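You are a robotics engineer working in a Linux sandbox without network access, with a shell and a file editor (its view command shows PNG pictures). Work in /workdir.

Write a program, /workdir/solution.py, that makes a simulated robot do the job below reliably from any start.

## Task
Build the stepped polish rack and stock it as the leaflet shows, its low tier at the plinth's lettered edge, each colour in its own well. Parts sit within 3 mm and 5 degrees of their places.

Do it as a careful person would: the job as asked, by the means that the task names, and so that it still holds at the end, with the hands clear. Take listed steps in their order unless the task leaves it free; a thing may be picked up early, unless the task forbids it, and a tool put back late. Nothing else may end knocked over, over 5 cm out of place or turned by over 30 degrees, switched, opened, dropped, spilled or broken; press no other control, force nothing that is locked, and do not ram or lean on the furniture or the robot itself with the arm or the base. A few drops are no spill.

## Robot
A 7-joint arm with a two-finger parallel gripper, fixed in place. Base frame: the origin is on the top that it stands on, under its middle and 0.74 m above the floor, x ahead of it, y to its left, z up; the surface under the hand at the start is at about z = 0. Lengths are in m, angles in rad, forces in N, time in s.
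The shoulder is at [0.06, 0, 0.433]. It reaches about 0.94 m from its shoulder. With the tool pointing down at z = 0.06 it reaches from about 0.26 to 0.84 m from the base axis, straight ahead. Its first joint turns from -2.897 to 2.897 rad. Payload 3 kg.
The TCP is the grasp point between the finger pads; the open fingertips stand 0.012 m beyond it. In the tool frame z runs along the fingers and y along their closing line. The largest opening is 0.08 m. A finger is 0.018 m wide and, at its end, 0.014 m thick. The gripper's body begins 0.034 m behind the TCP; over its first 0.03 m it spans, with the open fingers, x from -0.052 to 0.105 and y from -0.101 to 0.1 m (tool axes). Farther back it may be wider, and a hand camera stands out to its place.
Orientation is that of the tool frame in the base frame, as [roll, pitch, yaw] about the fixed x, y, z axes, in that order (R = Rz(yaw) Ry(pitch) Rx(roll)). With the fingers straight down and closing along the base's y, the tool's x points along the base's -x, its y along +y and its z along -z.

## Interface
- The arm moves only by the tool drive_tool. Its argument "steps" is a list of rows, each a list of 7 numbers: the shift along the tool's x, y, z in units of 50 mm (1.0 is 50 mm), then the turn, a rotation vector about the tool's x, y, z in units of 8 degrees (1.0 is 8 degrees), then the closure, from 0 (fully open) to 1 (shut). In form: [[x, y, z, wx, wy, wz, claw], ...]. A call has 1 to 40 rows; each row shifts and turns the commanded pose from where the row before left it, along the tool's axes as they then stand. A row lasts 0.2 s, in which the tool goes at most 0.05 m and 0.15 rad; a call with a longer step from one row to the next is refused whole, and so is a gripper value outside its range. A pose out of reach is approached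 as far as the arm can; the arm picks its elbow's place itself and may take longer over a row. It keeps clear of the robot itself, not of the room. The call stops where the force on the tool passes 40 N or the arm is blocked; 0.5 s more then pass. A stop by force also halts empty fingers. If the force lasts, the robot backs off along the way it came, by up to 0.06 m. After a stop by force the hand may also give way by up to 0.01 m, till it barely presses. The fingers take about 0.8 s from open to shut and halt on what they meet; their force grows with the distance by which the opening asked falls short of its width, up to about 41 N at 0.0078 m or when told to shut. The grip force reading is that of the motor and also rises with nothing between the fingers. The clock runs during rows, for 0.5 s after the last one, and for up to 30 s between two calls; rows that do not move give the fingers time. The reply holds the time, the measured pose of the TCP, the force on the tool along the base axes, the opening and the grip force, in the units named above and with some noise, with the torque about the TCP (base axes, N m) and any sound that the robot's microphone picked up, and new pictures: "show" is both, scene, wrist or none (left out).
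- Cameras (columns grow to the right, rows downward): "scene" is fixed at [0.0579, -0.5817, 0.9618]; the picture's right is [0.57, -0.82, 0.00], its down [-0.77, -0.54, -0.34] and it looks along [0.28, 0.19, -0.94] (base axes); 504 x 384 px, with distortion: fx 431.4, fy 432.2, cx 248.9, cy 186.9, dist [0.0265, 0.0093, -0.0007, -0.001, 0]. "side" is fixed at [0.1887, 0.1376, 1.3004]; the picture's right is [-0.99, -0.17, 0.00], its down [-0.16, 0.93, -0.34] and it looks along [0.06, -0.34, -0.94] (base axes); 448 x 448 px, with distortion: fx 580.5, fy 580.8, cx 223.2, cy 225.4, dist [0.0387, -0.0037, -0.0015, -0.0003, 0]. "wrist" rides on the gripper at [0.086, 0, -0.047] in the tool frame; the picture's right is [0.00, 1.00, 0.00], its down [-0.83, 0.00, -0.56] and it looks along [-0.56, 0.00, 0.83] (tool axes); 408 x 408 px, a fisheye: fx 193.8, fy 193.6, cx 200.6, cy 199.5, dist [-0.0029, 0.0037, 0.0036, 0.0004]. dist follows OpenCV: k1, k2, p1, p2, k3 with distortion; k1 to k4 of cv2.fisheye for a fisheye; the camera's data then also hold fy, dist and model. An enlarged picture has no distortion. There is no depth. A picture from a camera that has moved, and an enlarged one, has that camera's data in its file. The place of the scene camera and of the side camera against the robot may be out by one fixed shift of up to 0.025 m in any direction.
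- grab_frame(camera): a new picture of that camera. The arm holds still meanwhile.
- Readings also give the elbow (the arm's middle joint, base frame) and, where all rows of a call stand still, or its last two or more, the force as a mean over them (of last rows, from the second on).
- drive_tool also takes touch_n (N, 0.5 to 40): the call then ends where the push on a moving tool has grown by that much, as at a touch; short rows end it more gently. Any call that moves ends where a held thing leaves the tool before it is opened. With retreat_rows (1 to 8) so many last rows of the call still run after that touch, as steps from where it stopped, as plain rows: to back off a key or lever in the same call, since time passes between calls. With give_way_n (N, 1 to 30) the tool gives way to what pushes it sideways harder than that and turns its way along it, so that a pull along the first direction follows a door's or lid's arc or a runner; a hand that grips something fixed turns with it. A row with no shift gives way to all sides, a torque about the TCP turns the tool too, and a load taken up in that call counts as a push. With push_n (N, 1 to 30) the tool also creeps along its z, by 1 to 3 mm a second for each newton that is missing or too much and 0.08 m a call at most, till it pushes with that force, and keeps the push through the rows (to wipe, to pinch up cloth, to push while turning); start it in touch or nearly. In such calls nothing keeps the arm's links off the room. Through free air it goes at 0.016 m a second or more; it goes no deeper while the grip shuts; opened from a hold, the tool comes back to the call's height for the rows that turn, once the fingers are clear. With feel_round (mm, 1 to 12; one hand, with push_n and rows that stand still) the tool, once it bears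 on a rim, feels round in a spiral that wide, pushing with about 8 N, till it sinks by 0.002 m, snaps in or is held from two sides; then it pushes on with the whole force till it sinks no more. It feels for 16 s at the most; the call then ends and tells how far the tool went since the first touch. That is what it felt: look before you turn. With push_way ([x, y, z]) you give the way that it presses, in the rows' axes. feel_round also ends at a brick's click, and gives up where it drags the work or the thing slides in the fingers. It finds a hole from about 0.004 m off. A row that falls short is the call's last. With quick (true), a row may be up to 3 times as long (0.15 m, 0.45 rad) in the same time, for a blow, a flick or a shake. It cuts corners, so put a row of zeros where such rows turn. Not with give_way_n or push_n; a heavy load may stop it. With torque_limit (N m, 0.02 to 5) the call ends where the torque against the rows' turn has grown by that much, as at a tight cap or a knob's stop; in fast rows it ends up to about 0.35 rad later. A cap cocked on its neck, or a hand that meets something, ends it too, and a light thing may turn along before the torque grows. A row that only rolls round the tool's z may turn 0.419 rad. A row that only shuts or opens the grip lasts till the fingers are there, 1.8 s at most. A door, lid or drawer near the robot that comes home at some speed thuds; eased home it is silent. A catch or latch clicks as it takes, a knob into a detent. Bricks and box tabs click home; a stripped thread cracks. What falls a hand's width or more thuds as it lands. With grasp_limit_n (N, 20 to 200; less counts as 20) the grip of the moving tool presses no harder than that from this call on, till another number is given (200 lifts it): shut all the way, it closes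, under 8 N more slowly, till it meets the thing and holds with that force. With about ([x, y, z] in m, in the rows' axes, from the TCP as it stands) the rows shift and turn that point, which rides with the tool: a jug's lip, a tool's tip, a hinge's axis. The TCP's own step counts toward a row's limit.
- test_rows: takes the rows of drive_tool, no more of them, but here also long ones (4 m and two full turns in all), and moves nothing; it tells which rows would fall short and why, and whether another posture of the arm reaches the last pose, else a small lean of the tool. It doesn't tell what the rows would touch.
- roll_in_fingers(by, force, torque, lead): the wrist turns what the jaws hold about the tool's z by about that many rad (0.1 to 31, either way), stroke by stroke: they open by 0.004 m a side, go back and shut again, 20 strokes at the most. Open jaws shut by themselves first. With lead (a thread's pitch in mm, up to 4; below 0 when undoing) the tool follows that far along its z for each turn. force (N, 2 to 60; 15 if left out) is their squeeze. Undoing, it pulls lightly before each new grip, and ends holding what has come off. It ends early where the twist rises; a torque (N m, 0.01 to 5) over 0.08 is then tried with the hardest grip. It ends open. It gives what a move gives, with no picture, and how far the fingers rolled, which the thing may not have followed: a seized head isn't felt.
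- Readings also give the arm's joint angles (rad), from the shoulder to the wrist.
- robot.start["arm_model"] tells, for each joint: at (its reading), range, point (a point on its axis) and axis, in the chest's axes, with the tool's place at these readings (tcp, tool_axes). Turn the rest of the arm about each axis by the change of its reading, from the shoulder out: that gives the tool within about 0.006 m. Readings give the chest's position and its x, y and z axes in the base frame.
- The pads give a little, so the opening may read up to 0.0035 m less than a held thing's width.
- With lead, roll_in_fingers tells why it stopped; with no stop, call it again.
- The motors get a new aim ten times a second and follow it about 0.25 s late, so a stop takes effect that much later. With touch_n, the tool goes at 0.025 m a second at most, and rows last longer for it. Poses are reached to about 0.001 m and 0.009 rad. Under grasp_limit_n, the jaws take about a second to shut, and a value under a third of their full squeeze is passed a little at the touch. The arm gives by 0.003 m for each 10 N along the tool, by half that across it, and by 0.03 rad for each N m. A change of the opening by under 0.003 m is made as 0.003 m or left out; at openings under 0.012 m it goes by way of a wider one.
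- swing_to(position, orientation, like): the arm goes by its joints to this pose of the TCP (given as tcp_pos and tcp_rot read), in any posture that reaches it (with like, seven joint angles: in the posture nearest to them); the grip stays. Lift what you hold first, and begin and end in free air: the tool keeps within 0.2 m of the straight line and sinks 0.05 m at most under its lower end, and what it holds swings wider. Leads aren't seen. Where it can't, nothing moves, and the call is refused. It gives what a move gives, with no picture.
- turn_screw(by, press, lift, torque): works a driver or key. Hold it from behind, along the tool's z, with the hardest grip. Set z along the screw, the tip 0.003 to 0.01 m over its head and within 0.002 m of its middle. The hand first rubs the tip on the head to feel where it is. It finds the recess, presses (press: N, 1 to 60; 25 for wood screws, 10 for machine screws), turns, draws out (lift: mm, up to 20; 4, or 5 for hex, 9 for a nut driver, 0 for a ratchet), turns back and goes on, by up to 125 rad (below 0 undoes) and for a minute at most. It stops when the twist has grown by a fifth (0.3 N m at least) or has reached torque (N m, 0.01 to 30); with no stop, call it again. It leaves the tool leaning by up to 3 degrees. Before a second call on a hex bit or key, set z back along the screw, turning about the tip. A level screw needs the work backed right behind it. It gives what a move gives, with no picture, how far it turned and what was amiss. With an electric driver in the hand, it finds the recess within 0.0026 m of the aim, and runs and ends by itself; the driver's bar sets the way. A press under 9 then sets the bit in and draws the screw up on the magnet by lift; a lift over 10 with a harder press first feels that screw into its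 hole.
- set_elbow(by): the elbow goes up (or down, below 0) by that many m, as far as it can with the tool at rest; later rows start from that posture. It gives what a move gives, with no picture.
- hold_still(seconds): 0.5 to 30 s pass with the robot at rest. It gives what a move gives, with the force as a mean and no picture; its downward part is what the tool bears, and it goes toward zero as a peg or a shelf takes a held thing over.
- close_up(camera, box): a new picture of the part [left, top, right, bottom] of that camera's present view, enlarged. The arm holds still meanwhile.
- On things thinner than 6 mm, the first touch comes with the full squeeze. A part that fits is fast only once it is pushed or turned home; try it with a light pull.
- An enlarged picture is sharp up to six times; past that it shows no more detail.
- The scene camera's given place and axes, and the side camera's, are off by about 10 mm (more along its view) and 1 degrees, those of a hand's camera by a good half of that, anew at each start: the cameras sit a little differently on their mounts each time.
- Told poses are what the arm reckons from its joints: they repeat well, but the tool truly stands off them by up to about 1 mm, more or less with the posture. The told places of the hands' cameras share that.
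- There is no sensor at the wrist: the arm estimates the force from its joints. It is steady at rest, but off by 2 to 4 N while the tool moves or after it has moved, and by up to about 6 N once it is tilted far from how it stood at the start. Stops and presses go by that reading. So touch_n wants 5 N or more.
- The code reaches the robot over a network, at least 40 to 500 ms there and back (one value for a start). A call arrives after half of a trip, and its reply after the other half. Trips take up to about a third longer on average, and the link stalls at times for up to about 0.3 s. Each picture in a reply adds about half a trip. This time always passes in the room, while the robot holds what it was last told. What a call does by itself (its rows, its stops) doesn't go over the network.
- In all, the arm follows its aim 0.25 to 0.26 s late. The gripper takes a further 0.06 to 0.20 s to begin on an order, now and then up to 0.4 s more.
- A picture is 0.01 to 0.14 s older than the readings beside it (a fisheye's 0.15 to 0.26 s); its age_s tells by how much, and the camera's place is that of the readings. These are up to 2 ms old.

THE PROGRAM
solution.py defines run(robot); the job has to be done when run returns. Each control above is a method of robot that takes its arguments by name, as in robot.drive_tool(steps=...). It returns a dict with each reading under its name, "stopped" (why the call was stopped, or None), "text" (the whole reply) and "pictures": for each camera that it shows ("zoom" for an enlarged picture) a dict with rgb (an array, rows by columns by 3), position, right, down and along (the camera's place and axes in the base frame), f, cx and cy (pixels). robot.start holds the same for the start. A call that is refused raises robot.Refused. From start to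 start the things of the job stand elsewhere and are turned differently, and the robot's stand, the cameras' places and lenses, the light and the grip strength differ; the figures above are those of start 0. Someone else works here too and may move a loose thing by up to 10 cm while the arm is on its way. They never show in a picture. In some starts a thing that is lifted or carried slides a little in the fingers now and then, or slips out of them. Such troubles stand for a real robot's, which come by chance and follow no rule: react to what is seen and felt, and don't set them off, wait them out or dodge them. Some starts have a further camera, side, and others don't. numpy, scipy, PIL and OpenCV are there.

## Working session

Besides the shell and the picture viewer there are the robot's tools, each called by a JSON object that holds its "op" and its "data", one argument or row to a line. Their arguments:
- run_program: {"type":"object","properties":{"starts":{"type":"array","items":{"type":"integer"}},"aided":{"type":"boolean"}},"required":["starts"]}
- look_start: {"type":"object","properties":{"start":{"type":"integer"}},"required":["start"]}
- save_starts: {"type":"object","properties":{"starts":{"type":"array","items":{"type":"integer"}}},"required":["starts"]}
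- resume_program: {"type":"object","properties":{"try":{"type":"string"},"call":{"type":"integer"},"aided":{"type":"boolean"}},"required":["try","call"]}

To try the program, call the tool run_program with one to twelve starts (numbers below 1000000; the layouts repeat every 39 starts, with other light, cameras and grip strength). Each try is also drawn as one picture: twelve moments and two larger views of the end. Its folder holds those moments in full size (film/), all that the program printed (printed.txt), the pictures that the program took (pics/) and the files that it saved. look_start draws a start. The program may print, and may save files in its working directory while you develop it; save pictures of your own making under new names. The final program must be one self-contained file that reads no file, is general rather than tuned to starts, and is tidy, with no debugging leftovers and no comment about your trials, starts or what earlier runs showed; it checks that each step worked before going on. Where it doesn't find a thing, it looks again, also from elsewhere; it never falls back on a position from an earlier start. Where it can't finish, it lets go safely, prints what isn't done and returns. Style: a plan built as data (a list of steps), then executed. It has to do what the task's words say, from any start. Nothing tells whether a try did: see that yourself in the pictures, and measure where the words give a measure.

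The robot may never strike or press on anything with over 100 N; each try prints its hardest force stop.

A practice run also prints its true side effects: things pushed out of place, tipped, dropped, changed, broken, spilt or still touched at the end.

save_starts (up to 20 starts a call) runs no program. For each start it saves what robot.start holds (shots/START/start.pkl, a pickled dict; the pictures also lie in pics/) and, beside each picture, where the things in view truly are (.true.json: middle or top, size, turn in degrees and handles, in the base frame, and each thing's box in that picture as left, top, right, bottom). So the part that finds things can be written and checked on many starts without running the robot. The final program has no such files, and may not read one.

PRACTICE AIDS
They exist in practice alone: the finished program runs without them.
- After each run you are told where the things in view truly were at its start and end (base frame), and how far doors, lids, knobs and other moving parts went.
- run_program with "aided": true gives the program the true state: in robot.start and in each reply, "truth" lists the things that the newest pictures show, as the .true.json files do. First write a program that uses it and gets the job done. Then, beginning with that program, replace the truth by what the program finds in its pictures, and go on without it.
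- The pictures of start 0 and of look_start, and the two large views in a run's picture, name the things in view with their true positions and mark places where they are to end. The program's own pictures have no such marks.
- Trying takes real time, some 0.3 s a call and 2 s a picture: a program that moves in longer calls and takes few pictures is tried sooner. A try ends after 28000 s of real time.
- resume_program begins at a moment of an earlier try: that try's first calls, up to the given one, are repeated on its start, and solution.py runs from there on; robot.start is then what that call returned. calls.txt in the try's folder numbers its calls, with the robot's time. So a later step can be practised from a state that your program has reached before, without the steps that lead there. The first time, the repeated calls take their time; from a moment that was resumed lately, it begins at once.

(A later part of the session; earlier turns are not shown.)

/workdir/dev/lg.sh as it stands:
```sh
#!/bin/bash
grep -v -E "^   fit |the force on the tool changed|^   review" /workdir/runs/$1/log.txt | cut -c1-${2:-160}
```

View /workdir/runs/030_start50/film.png

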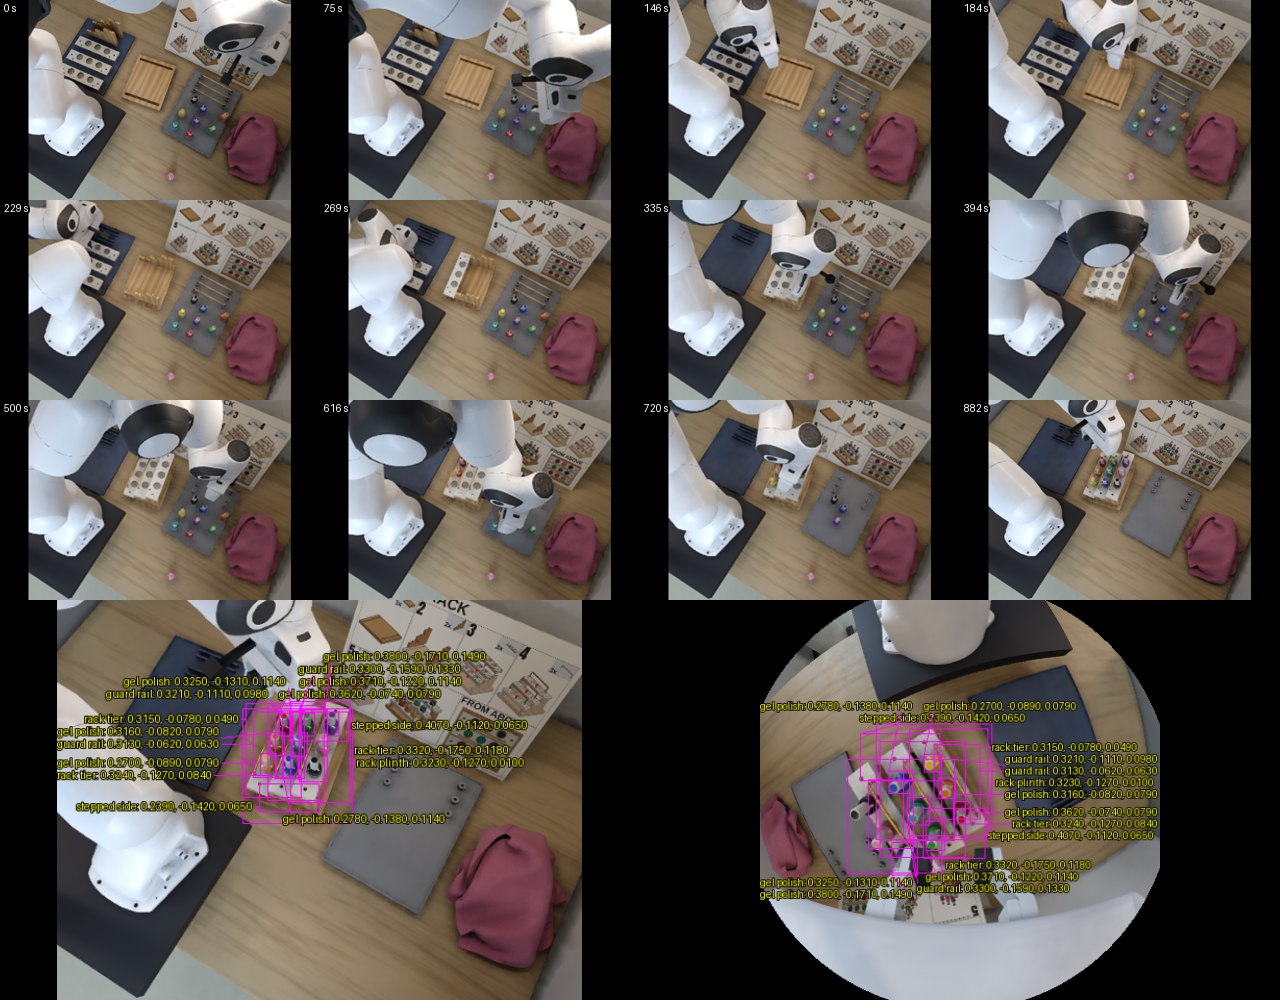

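```bash
cd /workdir; cp -r src dev/src_030b; cat > dev/brief.sh <<'EOF'
#!/bin/bash
# brief.sh NNN : the notable lines of a batch's logs
for d in /workdir/runs/$1_*; do echo "== $(basename $d) $(grep ^real $d/log.txt) refused $(grep -c REFUSED $d/log.txt)"
grep -E "PRINT|STRAIGHTEN|TRUTH|INJECT|examined|Error|stopped|TILT.*: [4-9]$|rack share 0\.[0-4]" $d/log.txt | grep -v "changed by as much" | cut -c1-${2:-150}; done
EOF
chmod +x dev/brief.sh; dev/brief.sh 030 | head -40
```

```text
== 030_start119 real 1127 s, cpu 137, rss 680 MB, clock 713, calls 526 refused 3
   #179 drive_tool t=311 F=[1.0, 0.4, -1.4] w=0.0 stopped in row 4: the held thing left the tool; the commanded pose is now the me at [0.3807, -0.6453
PRINT rail of the low tier: the part slipped out of the fingers
   TRUTH guard rail [ 381. -630.   26.] yaw -90.0 tilt 4 [0.008, 0.045] nearest known 2 mm
PRINT The rack is built and stocked.
== 030_start50 real 1359 s, cpu 180, rss 741 MB, clock 882, calls 559 refused 3
   #228 TILT of rail at 98: 6
   STRAIGHTEN
   #256 drive_tool t=459 F=[1.9, 0.9, 0.8] w=0.0 stopped in row 1: the held thing left the tool; the commanded pose is now the me at [0.4502, -0.3792,
PRINT rail of the top tier: the part slipped out of the fingers
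PRINT The rack is built and stocked.
== 030_start52 real 1155 s, cpu 135, rss 681 MB, clock 690, calls 527 refused 0
PRINT The rack is built and stocked.
== 030_start59 real 1401 s, cpu 174, rss 742 MB, clock 970, calls 532 refused 2
   #229 TILT of rail at 63: 4
PRINT The rack is built and stocked.
== 030_start65 real 1123 s, cpu 134, rss 686 MB, clock 671, calls 508 refused 1
PRINT The rack is built and stocked.
== 030_start85 real 1302 s, cpu 139, rss 692 MB, clock 908, calls 539 refused 4
PRINT The rack is built and stocked.
```

{"op": "run_program", "data": {
  "starts": [93,96,97,100,101,103,106],
  "aided": true
}}

```text
start 93: the program ran to its end; ended at 1087 s after 588 calls; force stops 0; side effects: none; picture: runs/031_start93/film.png
truly, at the start (base frame, m): rack plinth middle [0.334, -0.28, 0.01], turned 160.0 degrees; stepped side middle [0.405, 0.01, 0.066], turned -180.0 degrees; stepped side middle [0.455, 0.01, 0.066], turned -180.0 degrees; rack tier middle [0.203, 0.01, 0.016], turned -90.0 degrees; guard rail middle [0.38, -0.53, 0.026], turned -90.0 degrees; gel polish middle [0.207, -0.53, 0.042], turned -90.0 degrees; gel polish middle [0.334, -0.613, 0.042], turned -164.0 degrees; gel polish middle [0.265, -0.464, 0.042], turned -90.0 degrees; rack tier middle [0.277, 0.01, 0.016], turned -90.0 degrees; guard rail middle [0.415, -0.53, 0.026], turned -90.0 degrees; gel polish middle [0.248, -0.622, 0.042], turned 16.0 degrees; gel polish middle [0.207, -0.464, 0.042], turned -90.0 degrees; gel polish middle [0.323, -0.53, 0.042], turned -90.0 degrees; rack tier middle [0.351, 0.01, 0.016], turned -90.0 degrees; guard rail middle [0.45, -0.53, 0.026], turned -90.0 degrees; gel polish middle [0.265, -0.53, 0.042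], turned -90.0 degrees
truly, at the end (base frame, m): rack plinth middle [0.334, -0.28, 0.01], turned 160.0 degrees; stepped side middle [0.414, -0.309, 0.065], turned 160.0 degrees; stepped side middle [0.255, -0.25, 0.065], turned 160.0 degrees; rack tier middle [0.317, -0.327, 0.118], turned 160.0 degrees; guard rail middle [0.341, -0.264, 0.098], turned -21.0 degrees; gel polish middle [0.395, -0.252, 0.079], turned -109.0 degrees; gel polish middle [0.351, -0.236, 0.079], turned -111.0 degrees; gel polish middle [0.307, -0.22, 0.079], turned -50.0 degrees; rack tier middle [0.335, -0.28, 0.084], turned 159.0 degrees; guard rail middle [0.358, -0.218, 0.063], turned -20.0 degrees; gel polish middle [0.378, -0.299, 0.114], turned 81.0 degrees; gel polish middle [0.333, -0.283, 0.114], turned -16.0 degrees; gel polish middle [0.289, -0.266, 0.114], turned -33.0 degrees; rack tier middle [0.352, -0.233, 0.049], turned 160.0 degrees; guard rail middle [0.322, -0.312, 0.133], turned 160.0 degrees; gel polish middle [0.36, -0.347, 0.149], turned -65.0 degrees
middle tier: the part slipped out of the fingers
black bottle: the part slipped out of the fingers
The rack is built and stocked.

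start 96: the program ran to its end; ended at 811 s after 522 calls; force stops 0; side effects: none; picture: runs/031_start96/film.png
truly, at the start (base frame, m): rack plinth middle [0.343, -0.369, 0.01], turned 3.0 degrees; stepped side middle [0.393, -0.095, 0.066], turned 170.0 degrees; stepped side middle [0.442, -0.104, 0.066], turned 170.0 degrees; rack tier middle [0.194, -0.062, 0.016], turned -100.0 degrees; guard rail middle [0.38, -0.63, 0.026], turned -90.0 degrees; gel polish middle [0.109, -0.623, 0.034], turned 68.0 degrees; gel polish middle [0.323, -0.696, 0.042], turned -90.0 degrees; gel polish middle [0.261, -0.578, 0.042], turned -131.0 degrees; rack tier middle [0.267, -0.074, 0.016], turned -100.0 degrees; guard rail middle [0.415, -0.63, 0.026], turned -90.0 degrees; gel polish middle [0.233, -0.686, 0.042], turned 37.0 degrees; gel polish middle [0.137, -0.552, 0.034], turned 92.0 degrees; gel polish middle [0.323, -0.63, 0.042], turned -90.0 degrees; rack tier middle [0.34, -0.086, 0.016], turned -100.0 degrees; guard rail middle [0.45, -0.63, 0.026], turned -90.0 degrees; gel polish middle [0.265, -0.63, 0.042], turned -90.0 degrees
truly, at the end (base frame, m): rack plinth middle [0.343, -0.369, 0.01], turned 3.0 degrees; stepped side middle [0.258, -0.374, 0.065], turned 3.0 degrees; stepped side middle [0.428, -0.364, 0.065], turned 3.0 degrees; rack tier middle [0.34, -0.32, 0.118], turned 3.0 degrees; guard rail middle [0.34, -0.336, 0.133], turned 3.0 degrees; gel polish middle [0.299, -0.418, 0.079], turned -94.0 degrees; gel polish middle [0.346, -0.415, 0.079], turned -60.0 degrees; gel polish middle [0.393, -0.413, 0.079], turned -79.0 degrees; rack tier middle [0.343, -0.369, 0.084], turned 3.0 degrees; guard rail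 middle [0.343, -0.384, 0.098], turned 3.0 degrees; gel polish middle [0.296, -0.368, 0.114], turned 81.0 degrees; gel polish middle [0.343, -0.365, 0.114], turned 144.0 degrees; gel polish middle [0.39, -0.362, 0.114], turned -25.0 degrees; rack tier middle [0.346, -0.419, 0.049], turned 3.0 degrees; guard rail middle [0.346, -0.434, 0.063], turned 3.0 degrees; gel polish middle [0.293, -0.318, 0.149], turned -27.0 degrees
The rack is built and stocked.

start 97: the program ran to its end; ended at 795 s after 512 calls; force stops 0; side effects: none; picture: runs/031_start97/film.png
truly, at the start (base frame, m): rack plinth middle [0.317, -0.313, 0.01], turned -102.0 degrees; stepped side middle [0.405, -0.04, 0.066], turned -180.0 degrees; stepped side middle [0.455, -0.04, 0.066], turned -180.0 degrees; rack tier middle [0.203, -0.04, 0.016], turned -90.0 degrees; guard rail middle [0.374, -0.574, 0.026], turned -87.0 degrees; gel polish middle [0.114, -0.518, 0.034], turned 115.0 degrees; gel polish middle [0.284, -0.668, 0.042], turned -57.0 degrees; gel polish middle [0.256, -0.513, 0.042], turned -87.0 degrees; rack tier middle [0.277, -0.04, 0.016], turned -90.0 degrees; guard rail middle [0.409, -0.572, 0.026], turned -87.0 degrees; gel polish middle [0.254, -0.622, 0.042], turned 98.0 degrees; gel polish middle [0.199, -0.516, 0.042], turned -87.0 degrees; gel polish middle [0.34, -0.571, 0.042], turned -22.0 degrees; rack tier middle [0.351, -0.04, 0.016], turned -90.0 degrees; guard rail middle [0.444, -0.571, 0.026], turned -87.0 degrees; gel polish middle [0.224, -0.575, 0.042], turned -77.0 degrees
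truly, at the end (base frame, m): rack plinth middle [0.317, -0.313, 0.01], turned -102.0 degrees; stepped side middle [0.335, -0.23, 0.065], turned -102.0 degrees; stepped side middle [0.3, -0.396, 0.065], turned -102.0 degrees; rack tier middle [0.367, -0.323, 0.118], turned -102.0 degrees; guard rail middle [0.351, -0.32, 0.133], turned -102.0 degrees; gel polish middle [0.283, -0.258, 0.079], turned 60.0 degrees; gel polish middle [0.273, -0.305, 0.079], turned 36.0 degrees; gel polish middle [0.263, -0.35, 0.079], turned -116.0 degrees; rack tier middle [0.318, -0.313, 0.084], turned -102.0 degrees; guard rail middle [0.254, -0.3, 0.063], turned 78.0 degrees; gel polish middle [0.331, -0.268, 0.114], turned 118.0 degrees; gel polish middle [0.322, -0.314, 0.114], turned 7.0 degrees; gel polish middle [0.312, -0.36, 0.114], turned 57.0 degrees; rack tier middle [0.269, -0.303, 0.049], turned -102.0 degrees; guard rail middle [0.302, -0.309, 0.098], turned -102.0 degrees; gel polish middle [0.38, -0.278, 0.149], turned 18.0 degrees
The rack is built and stocked.

start 100: the program ran to its end; ended at 766 s after 516 calls; force stops 0; side effects: none; picture: runs/031_start100/film.png
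truly, at the start (base frame, m): rack plinth middle [0.354, -0.26, 0.01], turned -10.0 degrees; stepped side middle [0.405, 0.01, 0.066], turned -180.0 degrees; stepped side middle [0.455, 0.01, 0.066], turned -180.0 degrees; rack tier middle [0.203, 0.01, 0.016], turned -90.0 degrees; guard rail middle [0.38, -0.53, 0.026], turned -90.0 degrees; gel polish middle [0.062, -0.481, 0.034], turned 141.0 degrees; gel polish middle [0.323, -0.596, 0.042], turned -90.0 degrees; gel polish middle [0.276, -0.455, 0.042], turned 136.0 degrees; rack tier middle [0.277, 0.01, 0.016], turned -90.0 degrees; guard rail middle [0.415, -0.53, 0.026], turned -90.0 degrees; gel polish middle [0.265, -0.596, 0.042], turned -90.0 degrees; gel polish middle [0.224, -0.467, 0.042], turned 128.0 degrees; gel polish middle [0.323, -0.551, 0.042], turned 107.0 degrees; rack tier middle [0.351, 0.01, 0.016], turned -90.0 degrees; guard rail middle [0.45, -0.53, 0.026], turned -90.0 degrees; gel polish middle [0.265, -0.53, 0.042], turned -90.0 degrees
truly, at the end (base frame, m): rack plinth middle [0.354, -0.26, 0.01], turned -10.0 degrees; stepped side middle [0.27, -0.245, 0.065], turned -10.0 degrees; stepped side middle [0.438, -0.274, 0.065], turned -10.0 degrees; rack tier middle [0.363, -0.21, 0.118], turned -10.0 degrees; guard rail middle [0.35, -0.275, 0.098], turned -10.0 degrees; gel polish middle [0.3, -0.297, 0.079], turned -33.0 degrees; gel polish middle [0.346, -0.305, 0.079], turned -70.0 degrees; gel polish middle [0.392, -0.313, 0.079], turned -113.0 degrees; rack tier middle [0.345, -0.309, 0.049], turned -10.0 degrees; guard rail middle [0.359, -0.225, 0.133], turned -10.0 degrees; gel polish middle [0.308, -0.248, 0.114], turned -40.0 degrees; gel polish middle [0.354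, -0.255, 0.114], turned 165.0 degrees; gel polish middle [0.401, -0.264, 0.114], turned -173.0 degrees; rack tier middle [0.354, -0.259, 0.084], turned -10.0 degrees; guard rail middle [0.342, -0.324, 0.063], turned -10.0 degrees; gel polish middle [0.317, -0.197, 0.149], turned -12.0 degrees
The rack is built and stocked.

start 101: the program ran to its end; ended at 1347 s after 830 calls; force stops 0; side effects: none; picture: runs/031_start101/film.png
truly, at the start (base frame, m): rack plinth middle [0.32, -0.12, 0.01], turned 157.0 degrees; stepped side middle [0.384, 0.153, 0.066], turned 175.0 degrees; stepped side middle [0.433, 0.149, 0.066], turned 175.0 degrees; rack tier middle [0.182, 0.17, 0.016], turned -95.0 degrees; guard rail middle [0.38, -0.38, 0.026], turned -90.0 degrees; gel polish middle [0.091, -0.368, 0.034], turned 94.0 degrees; gel polish middle [0.323, -0.446, 0.042], turned -90.0 degrees; gel polish middle [0.255, -0.33, 0.042], turned -63.0 degrees; rack tier middle [0.256, 0.164, 0.016], turned -95.0 degrees; guard rail middle [0.415, -0.38, 0.026], turned -90.0 degrees; gel polish middle [0.255, -0.467, 0.042], turned -144.0 degrees; gel polish middle [0.188, -0.31, 0.042], turned -23.0 degrees; gel polish middle [0.34, -0.403, 0.042], turned -176.0 degrees; rack tier middle [0.33, 0.158, 0.016], turned -95.0 degrees; guard rail middle [0.45, -0.38, 0.026], turned -90.0 degrees; gel polish middle [0.265, -0.38, 0.042], turned -90.0 degrees
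truly, at the end (base frame, m): rack plinth middle [0.32, -0.12, 0.01], turned 157.0 degrees; stepped side middle [0.242, -0.087, 0.065], turned 157.0 degrees; stepped side middle [0.398, -0.153, 0.065], turned 157.0 degrees; rack tier middle [0.301, -0.166, 0.119], turned 157.0 degrees; guard rail middle [0.327, -0.105, 0.098], turned 157.0 degrees; gel polish middle [0.41, 0.023, 0.019], turned 154.0 degrees; gel polish middle [0.357, 0.027, 0.019], turned -14.0 degrees; gel polish middle [0.329, 0.158, 0.042], turned 7.0 degrees; rack tier middle [0.347, -0.015, 0.024], turned 165.0 degrees; guard rail middle [0.351, 0.001, 0.006], turned -14.0 degrees; gel polish middle [0.255, -0.467, 0.042], turned -144.0 degrees; gel polish middle [0.188, -0.31, 0.042], turned -23.0 degrees; gel polish middle [0.34, -0.403, 0.042], turned -176.0 degrees; rack tier middle [0.321, -0.12, 0.084], turned 157.0 degrees; guard rail middle [0.308, -0.152, 0.133], turned 157.0 degrees; gel polish middle [0.265, -0.38, 0.042], turned -90.0 degrees
orange bottle: the part slipped out of the fingers
orange bottle: there is no clear way for the arm
yellow bottle: the part does not go in
the arm falls short (out of reach)
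yellow bottle: the part is not where it was
yellow bottle: the part does not go in
yellow bottle: the part does not go in
yellow bottle: the part slipped out of the fingers
rail of the low tier: there is no way to take the part as it seems to lie
rail of the low tier: there is no way to take the part as it seems to lie
Not done: rail of the low tier, red bottle, orange bottle, yellow bottle, green bottle, teal bottle, blue bottle, purple bottle, pink bottle, black bottle

start 103: the program ran to its end; ended at 731 s after 548 calls; force stops 0; side effects: none; picture: runs/031_start103/film.png
truly, at the start (base frame, m): rack plinth middle [0.335, -0.369, 0.01], turned -83.0 degrees; stepped side middle [0.405, -0.09, 0.066], turned -180.0 degrees; stepped side middle [0.455, -0.09, 0.066], turned -180.0 degrees; rack tier middle [0.203, -0.09, 0.016], turned -90.0 degrees; guard rail middle [0.38, -0.63, 0.026], turned -90.0 degrees; gel polish middle [0.093, -0.58, 0.034], turned 47.0 degrees; gel polish middle [0.323, -0.696, 0.042], turned -90.0 degrees; gel polish middle [0.256, -0.575, 0.042], turned 173.0 degrees; rack tier middle [0.277, -0.09, 0.016], turned -90.0 degrees; guard rail middle [0.415, -0.63, 0.026], turned -90.0 degrees; gel polish middle [0.265, -0.696, 0.042], turned -90.0 degrees; gel polish middle [0.207, -0.564, 0.042], turned -90.0 degrees; gel polish middle [0.323, -0.63, 0.042], turned -90.0 degrees; rack tier middle [0.351, -0.09, 0.016], turned -90.0 degrees; guard rail middle [0.45, -0.63, 0.026], turned -90.0 degrees; gel polish middle [0.275, -0.629, 0.042], turned -163.0 degrees
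truly, at the end (base frame, m): rack plinth middle [0.335, -0.369, 0.01], turned -83.0 degrees; stepped side middle [0.324, -0.285, 0.065], turned -83.0 degrees; stepped side middle [0.345, -0.453, 0.065], turned -83.0 degrees; rack tier middle [0.384, -0.363, 0.118], turned -83.0 degrees; guard rail middle [0.269, -0.377, 0.063], turned 97.0 degrees; gel polish middle [0.283, -0.328, 0.079], turned -127.0 degrees; gel polish middle [0.289, -0.374, 0.079], turned -70.0 degrees; gel polish middle [0.296, -0.421, 0.079], turned -132.0 degrees; rack tier middle [0.334, -0.37, 0.084], turned -83.0 degrees; guard rail middle [0.318, -0.371, 0.098], turned -83.0 degrees; gel polish middle [0.332, -0.322, 0.114], turned -146.0 degrees; gel polish middle [0.337, -0.369, 0.114], turned -53.0 degrees; gel polish middle [0.344, -0.416, 0.114], turned -52.0 degrees; rack tier middle [0.285, -0.375, 0.049], turned -83.0 degrees; guard rail middle [0.368, -0.365, 0.133], turned -83.0 degrees; gel polish middle [0.382, -0.316, 0.149], turned -90.0 degrees
green bottle: the part is not where it was
black bottle: the part slipped out of the fingers
The rack is built and stocked.

start 106: the program did not end by itself; ended at 84 s after 20 calls; force stops 0; side effects: none; picture: runs/031_start106/film.png
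truly, at the start (base frame, m): rack plinth middle [0.279, 0.227, 0.01], turned -52.0 degrees; stepped side middle [0.105, 0.466, 0.066], turned -135.0 degrees; stepped side middle [0.141, 0.501, 0.066], turned -135.0 degrees; rack tier middle [-0.039, 0.324, 0.016], turned -45.0 degrees; guard rail middle [0.468, 0.061, 0.026], turned -42.0 degrees; gel polish middle [0.323, -0.172, 0.034], turned -180.0 degrees; gel polish middle [0.48, -0.026, 0.042], turned -42.0 degrees; gel polish middle [0.343, 0.019, 0.042], turned -42.0 degrees; rack tier middle [0.014, 0.376, 0.016], turned -45.0 degrees; guard rail middle [0.492, 0.087, 0.026], turned -42.0 degrees; gel polish middle [0.441, -0.069, 0.042], turned -42.0 degrees; gel polish middle [0.248, -0.089, 0.034], turned -86.0 degrees; gel polish middle [0.431, 0.018, 0.042], turned -42.0 degrees; rack tier middle [0.067, 0.428, 0.016], turned -45.0 degrees; guard rail middle [0.515, 0.113, 0.026], turned -42.0 degrees; gel polish middle [0.392, -0.025, 0.042], turned -42.0 degrees
truly, at the end (base frame, m): rack plinth middle [0.279, 0.227, 0.01], turned -52.0 degrees; stepped side middle [0.105, 0.466, 0.066], turned -135.0 degrees; stepped side middle [0.141, 0.501, 0.066], turned -135.0 degrees; rack tier middle [-0.039, 0.324, 0.016], turned -45.0 degrees; guard rail middle [0.468, 0.061, 0.026], turned -42.0 degrees; gel polish middle [0.323, -0.172, 0.034], turned -180.0 degrees; gel polish middle [0.48, -0.026, 0.042], turned -42.0 degrees; gel polish middle [0.343, 0.019, 0.042], turned -42.0 degrees; rack tier middle [0.014, 0.376, 0.016], turned -45.0 degrees; guard rail middle [0.492, 0.087, 0.026], turned -42.0 degrees; gel polish middle [0.441, -0.069, 0.042], turned -42.0 degrees; gel polish middle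 [0.248, -0.089, 0.034], turned -86.0 degrees; gel polish middle [0.431, 0.018, 0.042], turned -42.0 degrees; rack tier middle [0.067, 0.428, 0.016], turned -45.0 degrees; guard rail middle [0.515, 0.113, 0.026], turned -42.0 degrees; gel polish middle [0.392, -0.025, 0.042], turned -42.0 degrees
```

```bash
cd /workdir; dev/brief.sh 031 | grep -v "built and"; tail -5 runs/031_start106/log.txt | cut -c1-200; cat runs/031_start106/printed.txt; tail -3 runs/031_start106/calls.txt; ls -la runs/031_start106 | head -20; dmesg 2>/dev/null | tail -3; cat /sys/fs/cgroup/memory.events /sys/fs/cgroup/memory.max /sys/fs/cgroup/memory.peak 2>/dev/null
```

```text
== 031_start100 real 1458 s, cpu 151, rss 645 MB, clock 766, calls 515 refused 1
== 031_start101 real 2410 s, cpu 422, rss 704 MB, clock 1346, calls 830 refused 0
   #325 drive_tool t=530 F=[1.1, 1.5, 0.0] w=0.0 stopped in row 2: the held thing left the tool; the commanded pose is now the me at [0.3232, -0.4457,
PRINT orange bottle: the part slipped out of the fingers
   TRUTH gel polish [ 370. -426.   22.] yaw -65.0 tilt 90 [0.002, 0.042] nearest known 1 mm
PRINT orange bottle: there is no clear way for the arm
   #413 TILT of rail at 63: 9
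   rack share 0.49 of 846
   rack share 0.47 of 843
PRINT yellow bottle: the part does not go in
PRINT the arm falls short (out of reach)
PRINT yellow bottle: the part is not where it was
   TRUTH gel polish [410.  23.  19.] yaw 154.0 tilt 92 [0.001, 0.036] nearest known 136 mm
   TRUTH gel polish [357.  27.  19.] yaw -14.0 tilt 93 [0.0, 0.037] nearest known 122 mm
   TRUTH gel polish [334. 152.  22.] yaw 54.0 tilt 90 [0.003, 0.041] nearest known 1 mm
PRINT yellow bottle: the part does not go in
PRINT yellow bottle: the part does not go in
   #738 drive_tool t=1112 F=[0.4, -0.2, -0.7] w=0.0 stopped in row 2: the held thing left the tool; the commanded pose is now the me at [0.3294, 0.157
PRINT yellow bottle: the part slipped out of the fingers
   TRUTH gel polish [410.  23.  19.] yaw 154.0 tilt 92 [0.001, 0.036] nearest known 136 mm
   TRUTH gel polish [357.  27.  19.] yaw -14.0 tilt 93 [0.0, 0.037] nearest known 122 mm
   examined [334.6   14.21  20.55] [ 0.03  0.37 -0.93] 0.44 612
   examined [327.11  16.18  17.06] [-0.01  0.41 -0.91] 0.53 423
   TRUTH guard rail [351.   1.   6.] yaw -14.0 tilt 99 [0.0, 0.011] nearest known 30 mm
PRINT rail of the low tier: there is no way to take the part as it seems to lie
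   examined [326.04  14.48  15.75] [-0.   -0.54 -0.84] 0.48 431
   TRUTH guard rail [351.   1.   6.] yaw -14.0 tilt 99 [0.0, 0.011] nearest known 30 mm
PRINT rail of the low tier: there is no way to take the part as it seems to lie
PRINT Not done: rail of the low tier, red bottle, orange bottle, yellow bottle, green bottle, teal bottle, blue bottle, purple bottle, pink bottle, bl
== 031_start103 real 1361 s, cpu 160, rss 651 MB, clock 731, calls 546 refused 2
PRINT green bottle: the part is not where it was
   #495 drive_tool t=665 F=[2.5, -0.4, -1.1] w=0.0 stopped in row 2: the held thing left the tool; the commanded pose is now the me at [0.3234, -0.564
PRINT black bottle: the part slipped out of the fingers
== 031_start106  refused 0
== 031_start93 real 1812 s, cpu 170, rss 646 MB, clock 1086, calls 588 refused 0
   #115 drive_tool t=258 F=[0.3, -0.1, -3.7] w=0.0212 stopped in row 2: the held thing left the tool; the commanded pose is now the me at [0.2779, 0.0
PRINT middle tier: the part slipped out of the fingers
   #533 drive_tool t=984 F=[0.9, -3.7, -2.1] w=0.0 stopped in row 2: the held thing left the tool; the commanded pose is now the me at [0.3234, -0.463
PRINT black bottle: the part slipped out of the fingers
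== 031_start96 real 1410 s, cpu 174, rss 719 MB, clock 811, calls 517 refused 5
   #205 TILT of rail at 63: 6
   STRAIGHTEN
   #245 TILT of rail at 98: 4
== 031_start97 real 1369 s, cpu 158, rss 651 MB, clock 795, calls 510 refused 2
   fit calibrate #9: plinth [ 0.1  5.1 -0.2 -0.1 -0.1 -4.2] 0.99 mount [ 5.44 -3.09 11.4   3.72 -7.87  3.51]
   fit calibrate #12: plinth [-1.   0.1 -0.1  0.1  0.1  0.1] 0.98 mount [ 5.88 -2.57 11.61  7.53 -7.8   2.62]
   fit calibrate #16: plinth [ 1.8 -2.6 -0.   0.   0.3 -8.4] 0.97 mount [  3.28  -2.35  11.8    9.47 -10.54  11.47]
   fit calibrate #20: plinth [ 0.2  0.2 -0.   0.2  0.5 -0.2] 0.93 mount [ 2.94 -2.68 11.8   8.83 -9.99 11.87]
lettering {-1: 0.9881042502901076, 1: 7.357871126697575} 0.9320972187421699 missing []
18 83.3 s hold_still
19 83.4 s grab_frame
20 83.5 s close_up
total 1296
drwxr-xr-x  4 agent agent    4096 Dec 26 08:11 .
drwxr-xr-x 83 agent agent    4096 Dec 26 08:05 ..
-rw-r--r--  1 agent agent     389 Jan  1  1970 calls.txt
drwxr-xr-x  2 agent agent    4096 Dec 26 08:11 film
-rw-r--r--  1 agent agent 1165855 Jan  1  1970 film.png
-rw-r--r--  1 agent agent     663 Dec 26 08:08 log.txt
drwxr-xr-x  2 agent agent    4096 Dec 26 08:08 pics
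-rw-r--r--  1 agent agent       0 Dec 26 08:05 printed.txt
-rw-r--r--  1 agent agent  124727 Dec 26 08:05 program.py
-rw-r--r--  1 agent agent     116 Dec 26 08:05 solution.py
-rw-r--r--  1 agent agent     715 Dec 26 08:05 state_0000.pkl
```

```bash
cd /workdir; dev/lg.sh 031_start101 190 | grep -v "off goal\|review" | sed -n '/STEP orange bottle/,$p' | head -75
```

```text
STEP orange bottle #314 t=514
  take #314 t=514 bottle orange [ 324.65 -447.75   42.16] w 15 tool z [ 0.26 -0.   -0.97] at [ 0.  0. 57.] cost 0.4 1.4 [-1.08  0.53  0.03  2.25  0.61  0.44  1.  ]
   confirm [-0.81  2.37  0.28] 0.93 0.60
   #325 drive_tool t=530 F=[1.1, 1.5, 0.0] w=0.0 stopped in row 2: the held thing left the tool; the commanded pose is now the me at [0.3232, -0.4457, 0.1239] []
PRINT orange bottle: the part slipped out of the fingers
STEP orange bottle #325 t=530
   TRUTH gel polish [ 370. -426.   22.] yaw -65.0 tilt 90 [0.002, 0.042] nearest known 1 mm
STEP orange bottle #334 t=543
   rack share 0.81 of 3888
   seated? rail of the low tier [ -0.21  -0.44  -1.04 -25.19 -12.71  -1.53] 0.83 534
   seated? rail of the middle tier [ -0.26  -0.37  -1.06 -23.98  -9.58  -6.32] 0.85 547
   seated? rail of the top tier [ -0.29  -0.38  -0.84 -47.06  -6.21  -6.82] 0.97 436
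   seated? red bottle [-0.36  0.03 -0.17 -1.29 -0.92 -0.37] 0.64 421
STEP orange bottle #342 t=557
  take #342 t=557 bottle orange [ 370.53 -426.55   21.86] w 15 tool z [-0.18 -0.86 -0.47] at [ 1.23  5.81 55.63] cost 1.7 0.5 [-0.79  0.66 -0.04  2.12 -1.06  0.59 -3.39]
   confirm [0.17 1.14 0.02] 0.92 0.59
   took w 13.9 F 21.7
PRINT orange bottle: there is no clear way for the arm
STEP orange bottle #355 t=595
   grip slid [  0.66  -0.    -1.4   -0.35 -12.23  -0.64] w 13.9 sup 0.89
   lowered: short -0.8 [2.6, -2.8, -1.0]
STEP orange bottle #367 t=619
  take #367 t=619 bottle orange [330.01 157.8   42.46] w 15 tool z [ 0.26 -0.   -0.97] at [ 0.  0. 57.] cost 0.3 1.3 [ 0.6   0.25 -0.05  2.79  0.29  0.37  0.08]
   confirm [ 0.5  -0.95  0.05] 0.89 0.74
   took w 14.3 F 21.9
   grip slid [-3.31 -0.01  1.33  3.67 18.75  1.85] w 14.3 sup 0.89
   rack share 0.78 of 811
   lowered: short 2.4 [1.0, 3.2, 0.1]
   grip slid [-1.23 -0.   -0.33  2.79 -0.65  1.05] w 14.3 sup 0.94
   is_in True 2.4 [-0.35 -1.28  0.14] [-0.35 -1.28  0.14]
   rack share 0.72 of 684
   seated? orange bottle [-0.95  0.25 -0.07 -1.83 16.7   2.15] 0.72 108
STEP yellow bottle #397 t=655
  take #397 t=655 bottle yellow [ 255.57 -330.05   42.19] w 15 tool z [ 0.26 -0.   -0.97] at [ 0.  0. 57.] cost 0.4 2.9 [-0.93  0.34 -0.09  2.61  0.71  0.41  0.43]
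   confirm [0.19 0.26 0.15] 0.85 0.92
   took w 13.9 F 22.0
   #413 TILT of rail at 63: 9
   grip slid [-4.3  -0.03  3.67  5.26 10.85  1.37] w 13.9 sup 0.32
   rack share 0.53 of 813
   lowered: short 7.1 [0.6, 0.7, 0.3]
   grip slid [-6.23  0.    4.69 -0.12  4.31  0.03] w 13.9 sup 0.29
   rack share 0.49 of 846
   lowered: short -6.6 [-0.1, 2.1, -1.8]
   grip slid [-7.67  0.    4.11 -0.65 -3.29  0.01] w 13.9 sup 0.36
   is_in False -6.6 [ 1.26  1.15 -6.75] [ 1.26  1.15 -6.75]
   grip slid [-6.64  0.01  5.04 -1.07  4.65 -0.25] w 13.9 sup 0.33
   rack share 0.51 of 759
   lowered: short -5.5 [0.9, 1.5, -0.8]
   grip slid [-6.72  0.    3.99 -0.78  1.69 -0.06] w 13.9 sup 0.34
   is_in False -5.5 [ 1.56  1.41 -6.64] [ 1.56  1.41 -6.64]
   grip slid [-6.04 -0.    4.38  0.58  3.38  0.08] w 13.9 sup 0.27
   rack share 0.47 of 843
   lowered: short -5.0 [1.0, 0.8, -0.5]
   grip slid [-8.44  0.    2.66 -1.02  1.64 -0.16] w 13.9 sup 0.38
   is_in False -5.0 [ 1.48  1.58 -6.12] [ 1.48  1.58 -6.12]
   grip slid [-7.18  0.    5.03 -0.54 16.22 -0.11] w 13.9 sup 0.30
   rack share 0.50 of 767
   lowered: short -1.1 [0.0, 3.2, -2.3]
   grip slid [-10.26  -0.    -9.61   0.03   7.11   0.13] w 13.9 sup 0.40
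   is_in False -1.1 [  3.26   6.19 -14.06] [  3.26   6.19 -14.06]
   grip slid [-15.28  -0.01 -15.06  -0.88 -18.66  -0.15] w 13.9 sup 0.38
   rack share 0.51 of 803
   lowered: short 11.4 [-0.9, 3.2, -1.2]
PRINT yellow bottle: the part does not go in
PRINT the arm falls short (out of reach)
STEP yellow bottle #466 t=761
   grip slid [-15.1   -0.02 -15.24  -2.24 -23.78  -0.76] w 13.9 sup 0.37
   lowered: short -6.0 [1.6, 0.1, -1.7]
STEP yellow bottle #476 t=779
  take #476 t=779 bottle yellow [330.01 157.8   42.46] w 15 tool z [ 0.5  -0.   -0.87] at [ 0.  0. 57.] cost 0.2 1.7 [ 0.43  0.28 -0.01  2.7   0.83  0.62  0.23]
   confirm [-0.2  -2.   -0.24] 0.28 0.94
PRINT yellow bottle: the part is not where it was
STEP yellow bottle #482 t=786
   TRUTH gel polish [410.  23.  19.] yaw 154.0 tilt 92 [0.001, 0.036] nearest known 136 mm
   TRUTH gel polish [357.  27.  19.] yaw -14.0 tilt 93 [0.0, 0.037] nearest known 122 mm
```

```bash
cd /workdir && ls && ls dev | head -100 && wc -l src/* && cat dev/lg.sh && cat dev/brief.sh
```

```text
dev
pics
runs
shots
solution.py
src
start0
view
__pycache__
brief.sh
build.py
cal.pkl
calls.py
devsol.py
dims.py
dims2.py
dropsol.py
ed.py
lab.py
lg.sh
mont.py
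probe1.py
res.py
show.py
slid.py
src_022
src_023
src_024
src_027
src_030
src_030b
st.py
t1.py
t10.py
t11.py
t12.py
t13.py
t14.py
t15.py
t16.py
t17.py
t18.py
t19.py
t2.py
t20.py
t21.py
t22.py
t23.py
t24.py
t25.py
t26.py
t27.py
t27b.py
t28.py
t29.py
t3.py
t30.py
t31.py
t32.py
t33.py
t34.py
t35.py
t36.py
t37.py
t38.py
t39.py
t4.py
t40.py
t41.py
t42.py
t43.py
t44.py
t45.py
t46.py
t47.py
t48.py
t49.py
t5.py
t50.py
t51.py
t52.py
t53.py
t54.py
t55.py
t56.py
t57.py
t58.py
t59.py
t6.py
t60.py
t61.py
t62.py
t63.py
t64.py
t65.py
t66.py
t67.py
t68.py
t69.py
t7.py
t70.py
t71.py
t72.py
t73.py
t74.py
t75.py
t76.py
t8.py
   117 src/a_geometry.py
   253 src/b_shapes.py
   288 src/c_vision.py
   137 src/d_finding.py
   215 src/e_arm.py
   110 src/f_control.py
   198 src/g_plan.py
   272 src/h_bench.py
   235 src/i_routes.py
   230 src/j_scout.py
   333 src/k_job.py
  2388 total
#!/bin/bash
grep -v -E "^   fit |the force on the tool changed|^   review" /workdir/runs/$1/log.txt | cut -c1-${2:-160}
#!/bin/bash
# brief.sh NNN : the notable lines of a batch's logs
for d in /workdir/runs/$1_*; do echo "== $(basename $d) $(grep ^real $d/log.txt) refused $(grep -c REFUSED $d/log.txt)"
grep -E "PRINT|STRAIGHTEN|TRUTH|INJECT|examined|Error|stopped|TILT.*: [4-9]$|rack share 0\.[0-4]" $d/log.txt | grep -v "changed by as much" | cut -c1-${2:-150}; done
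```

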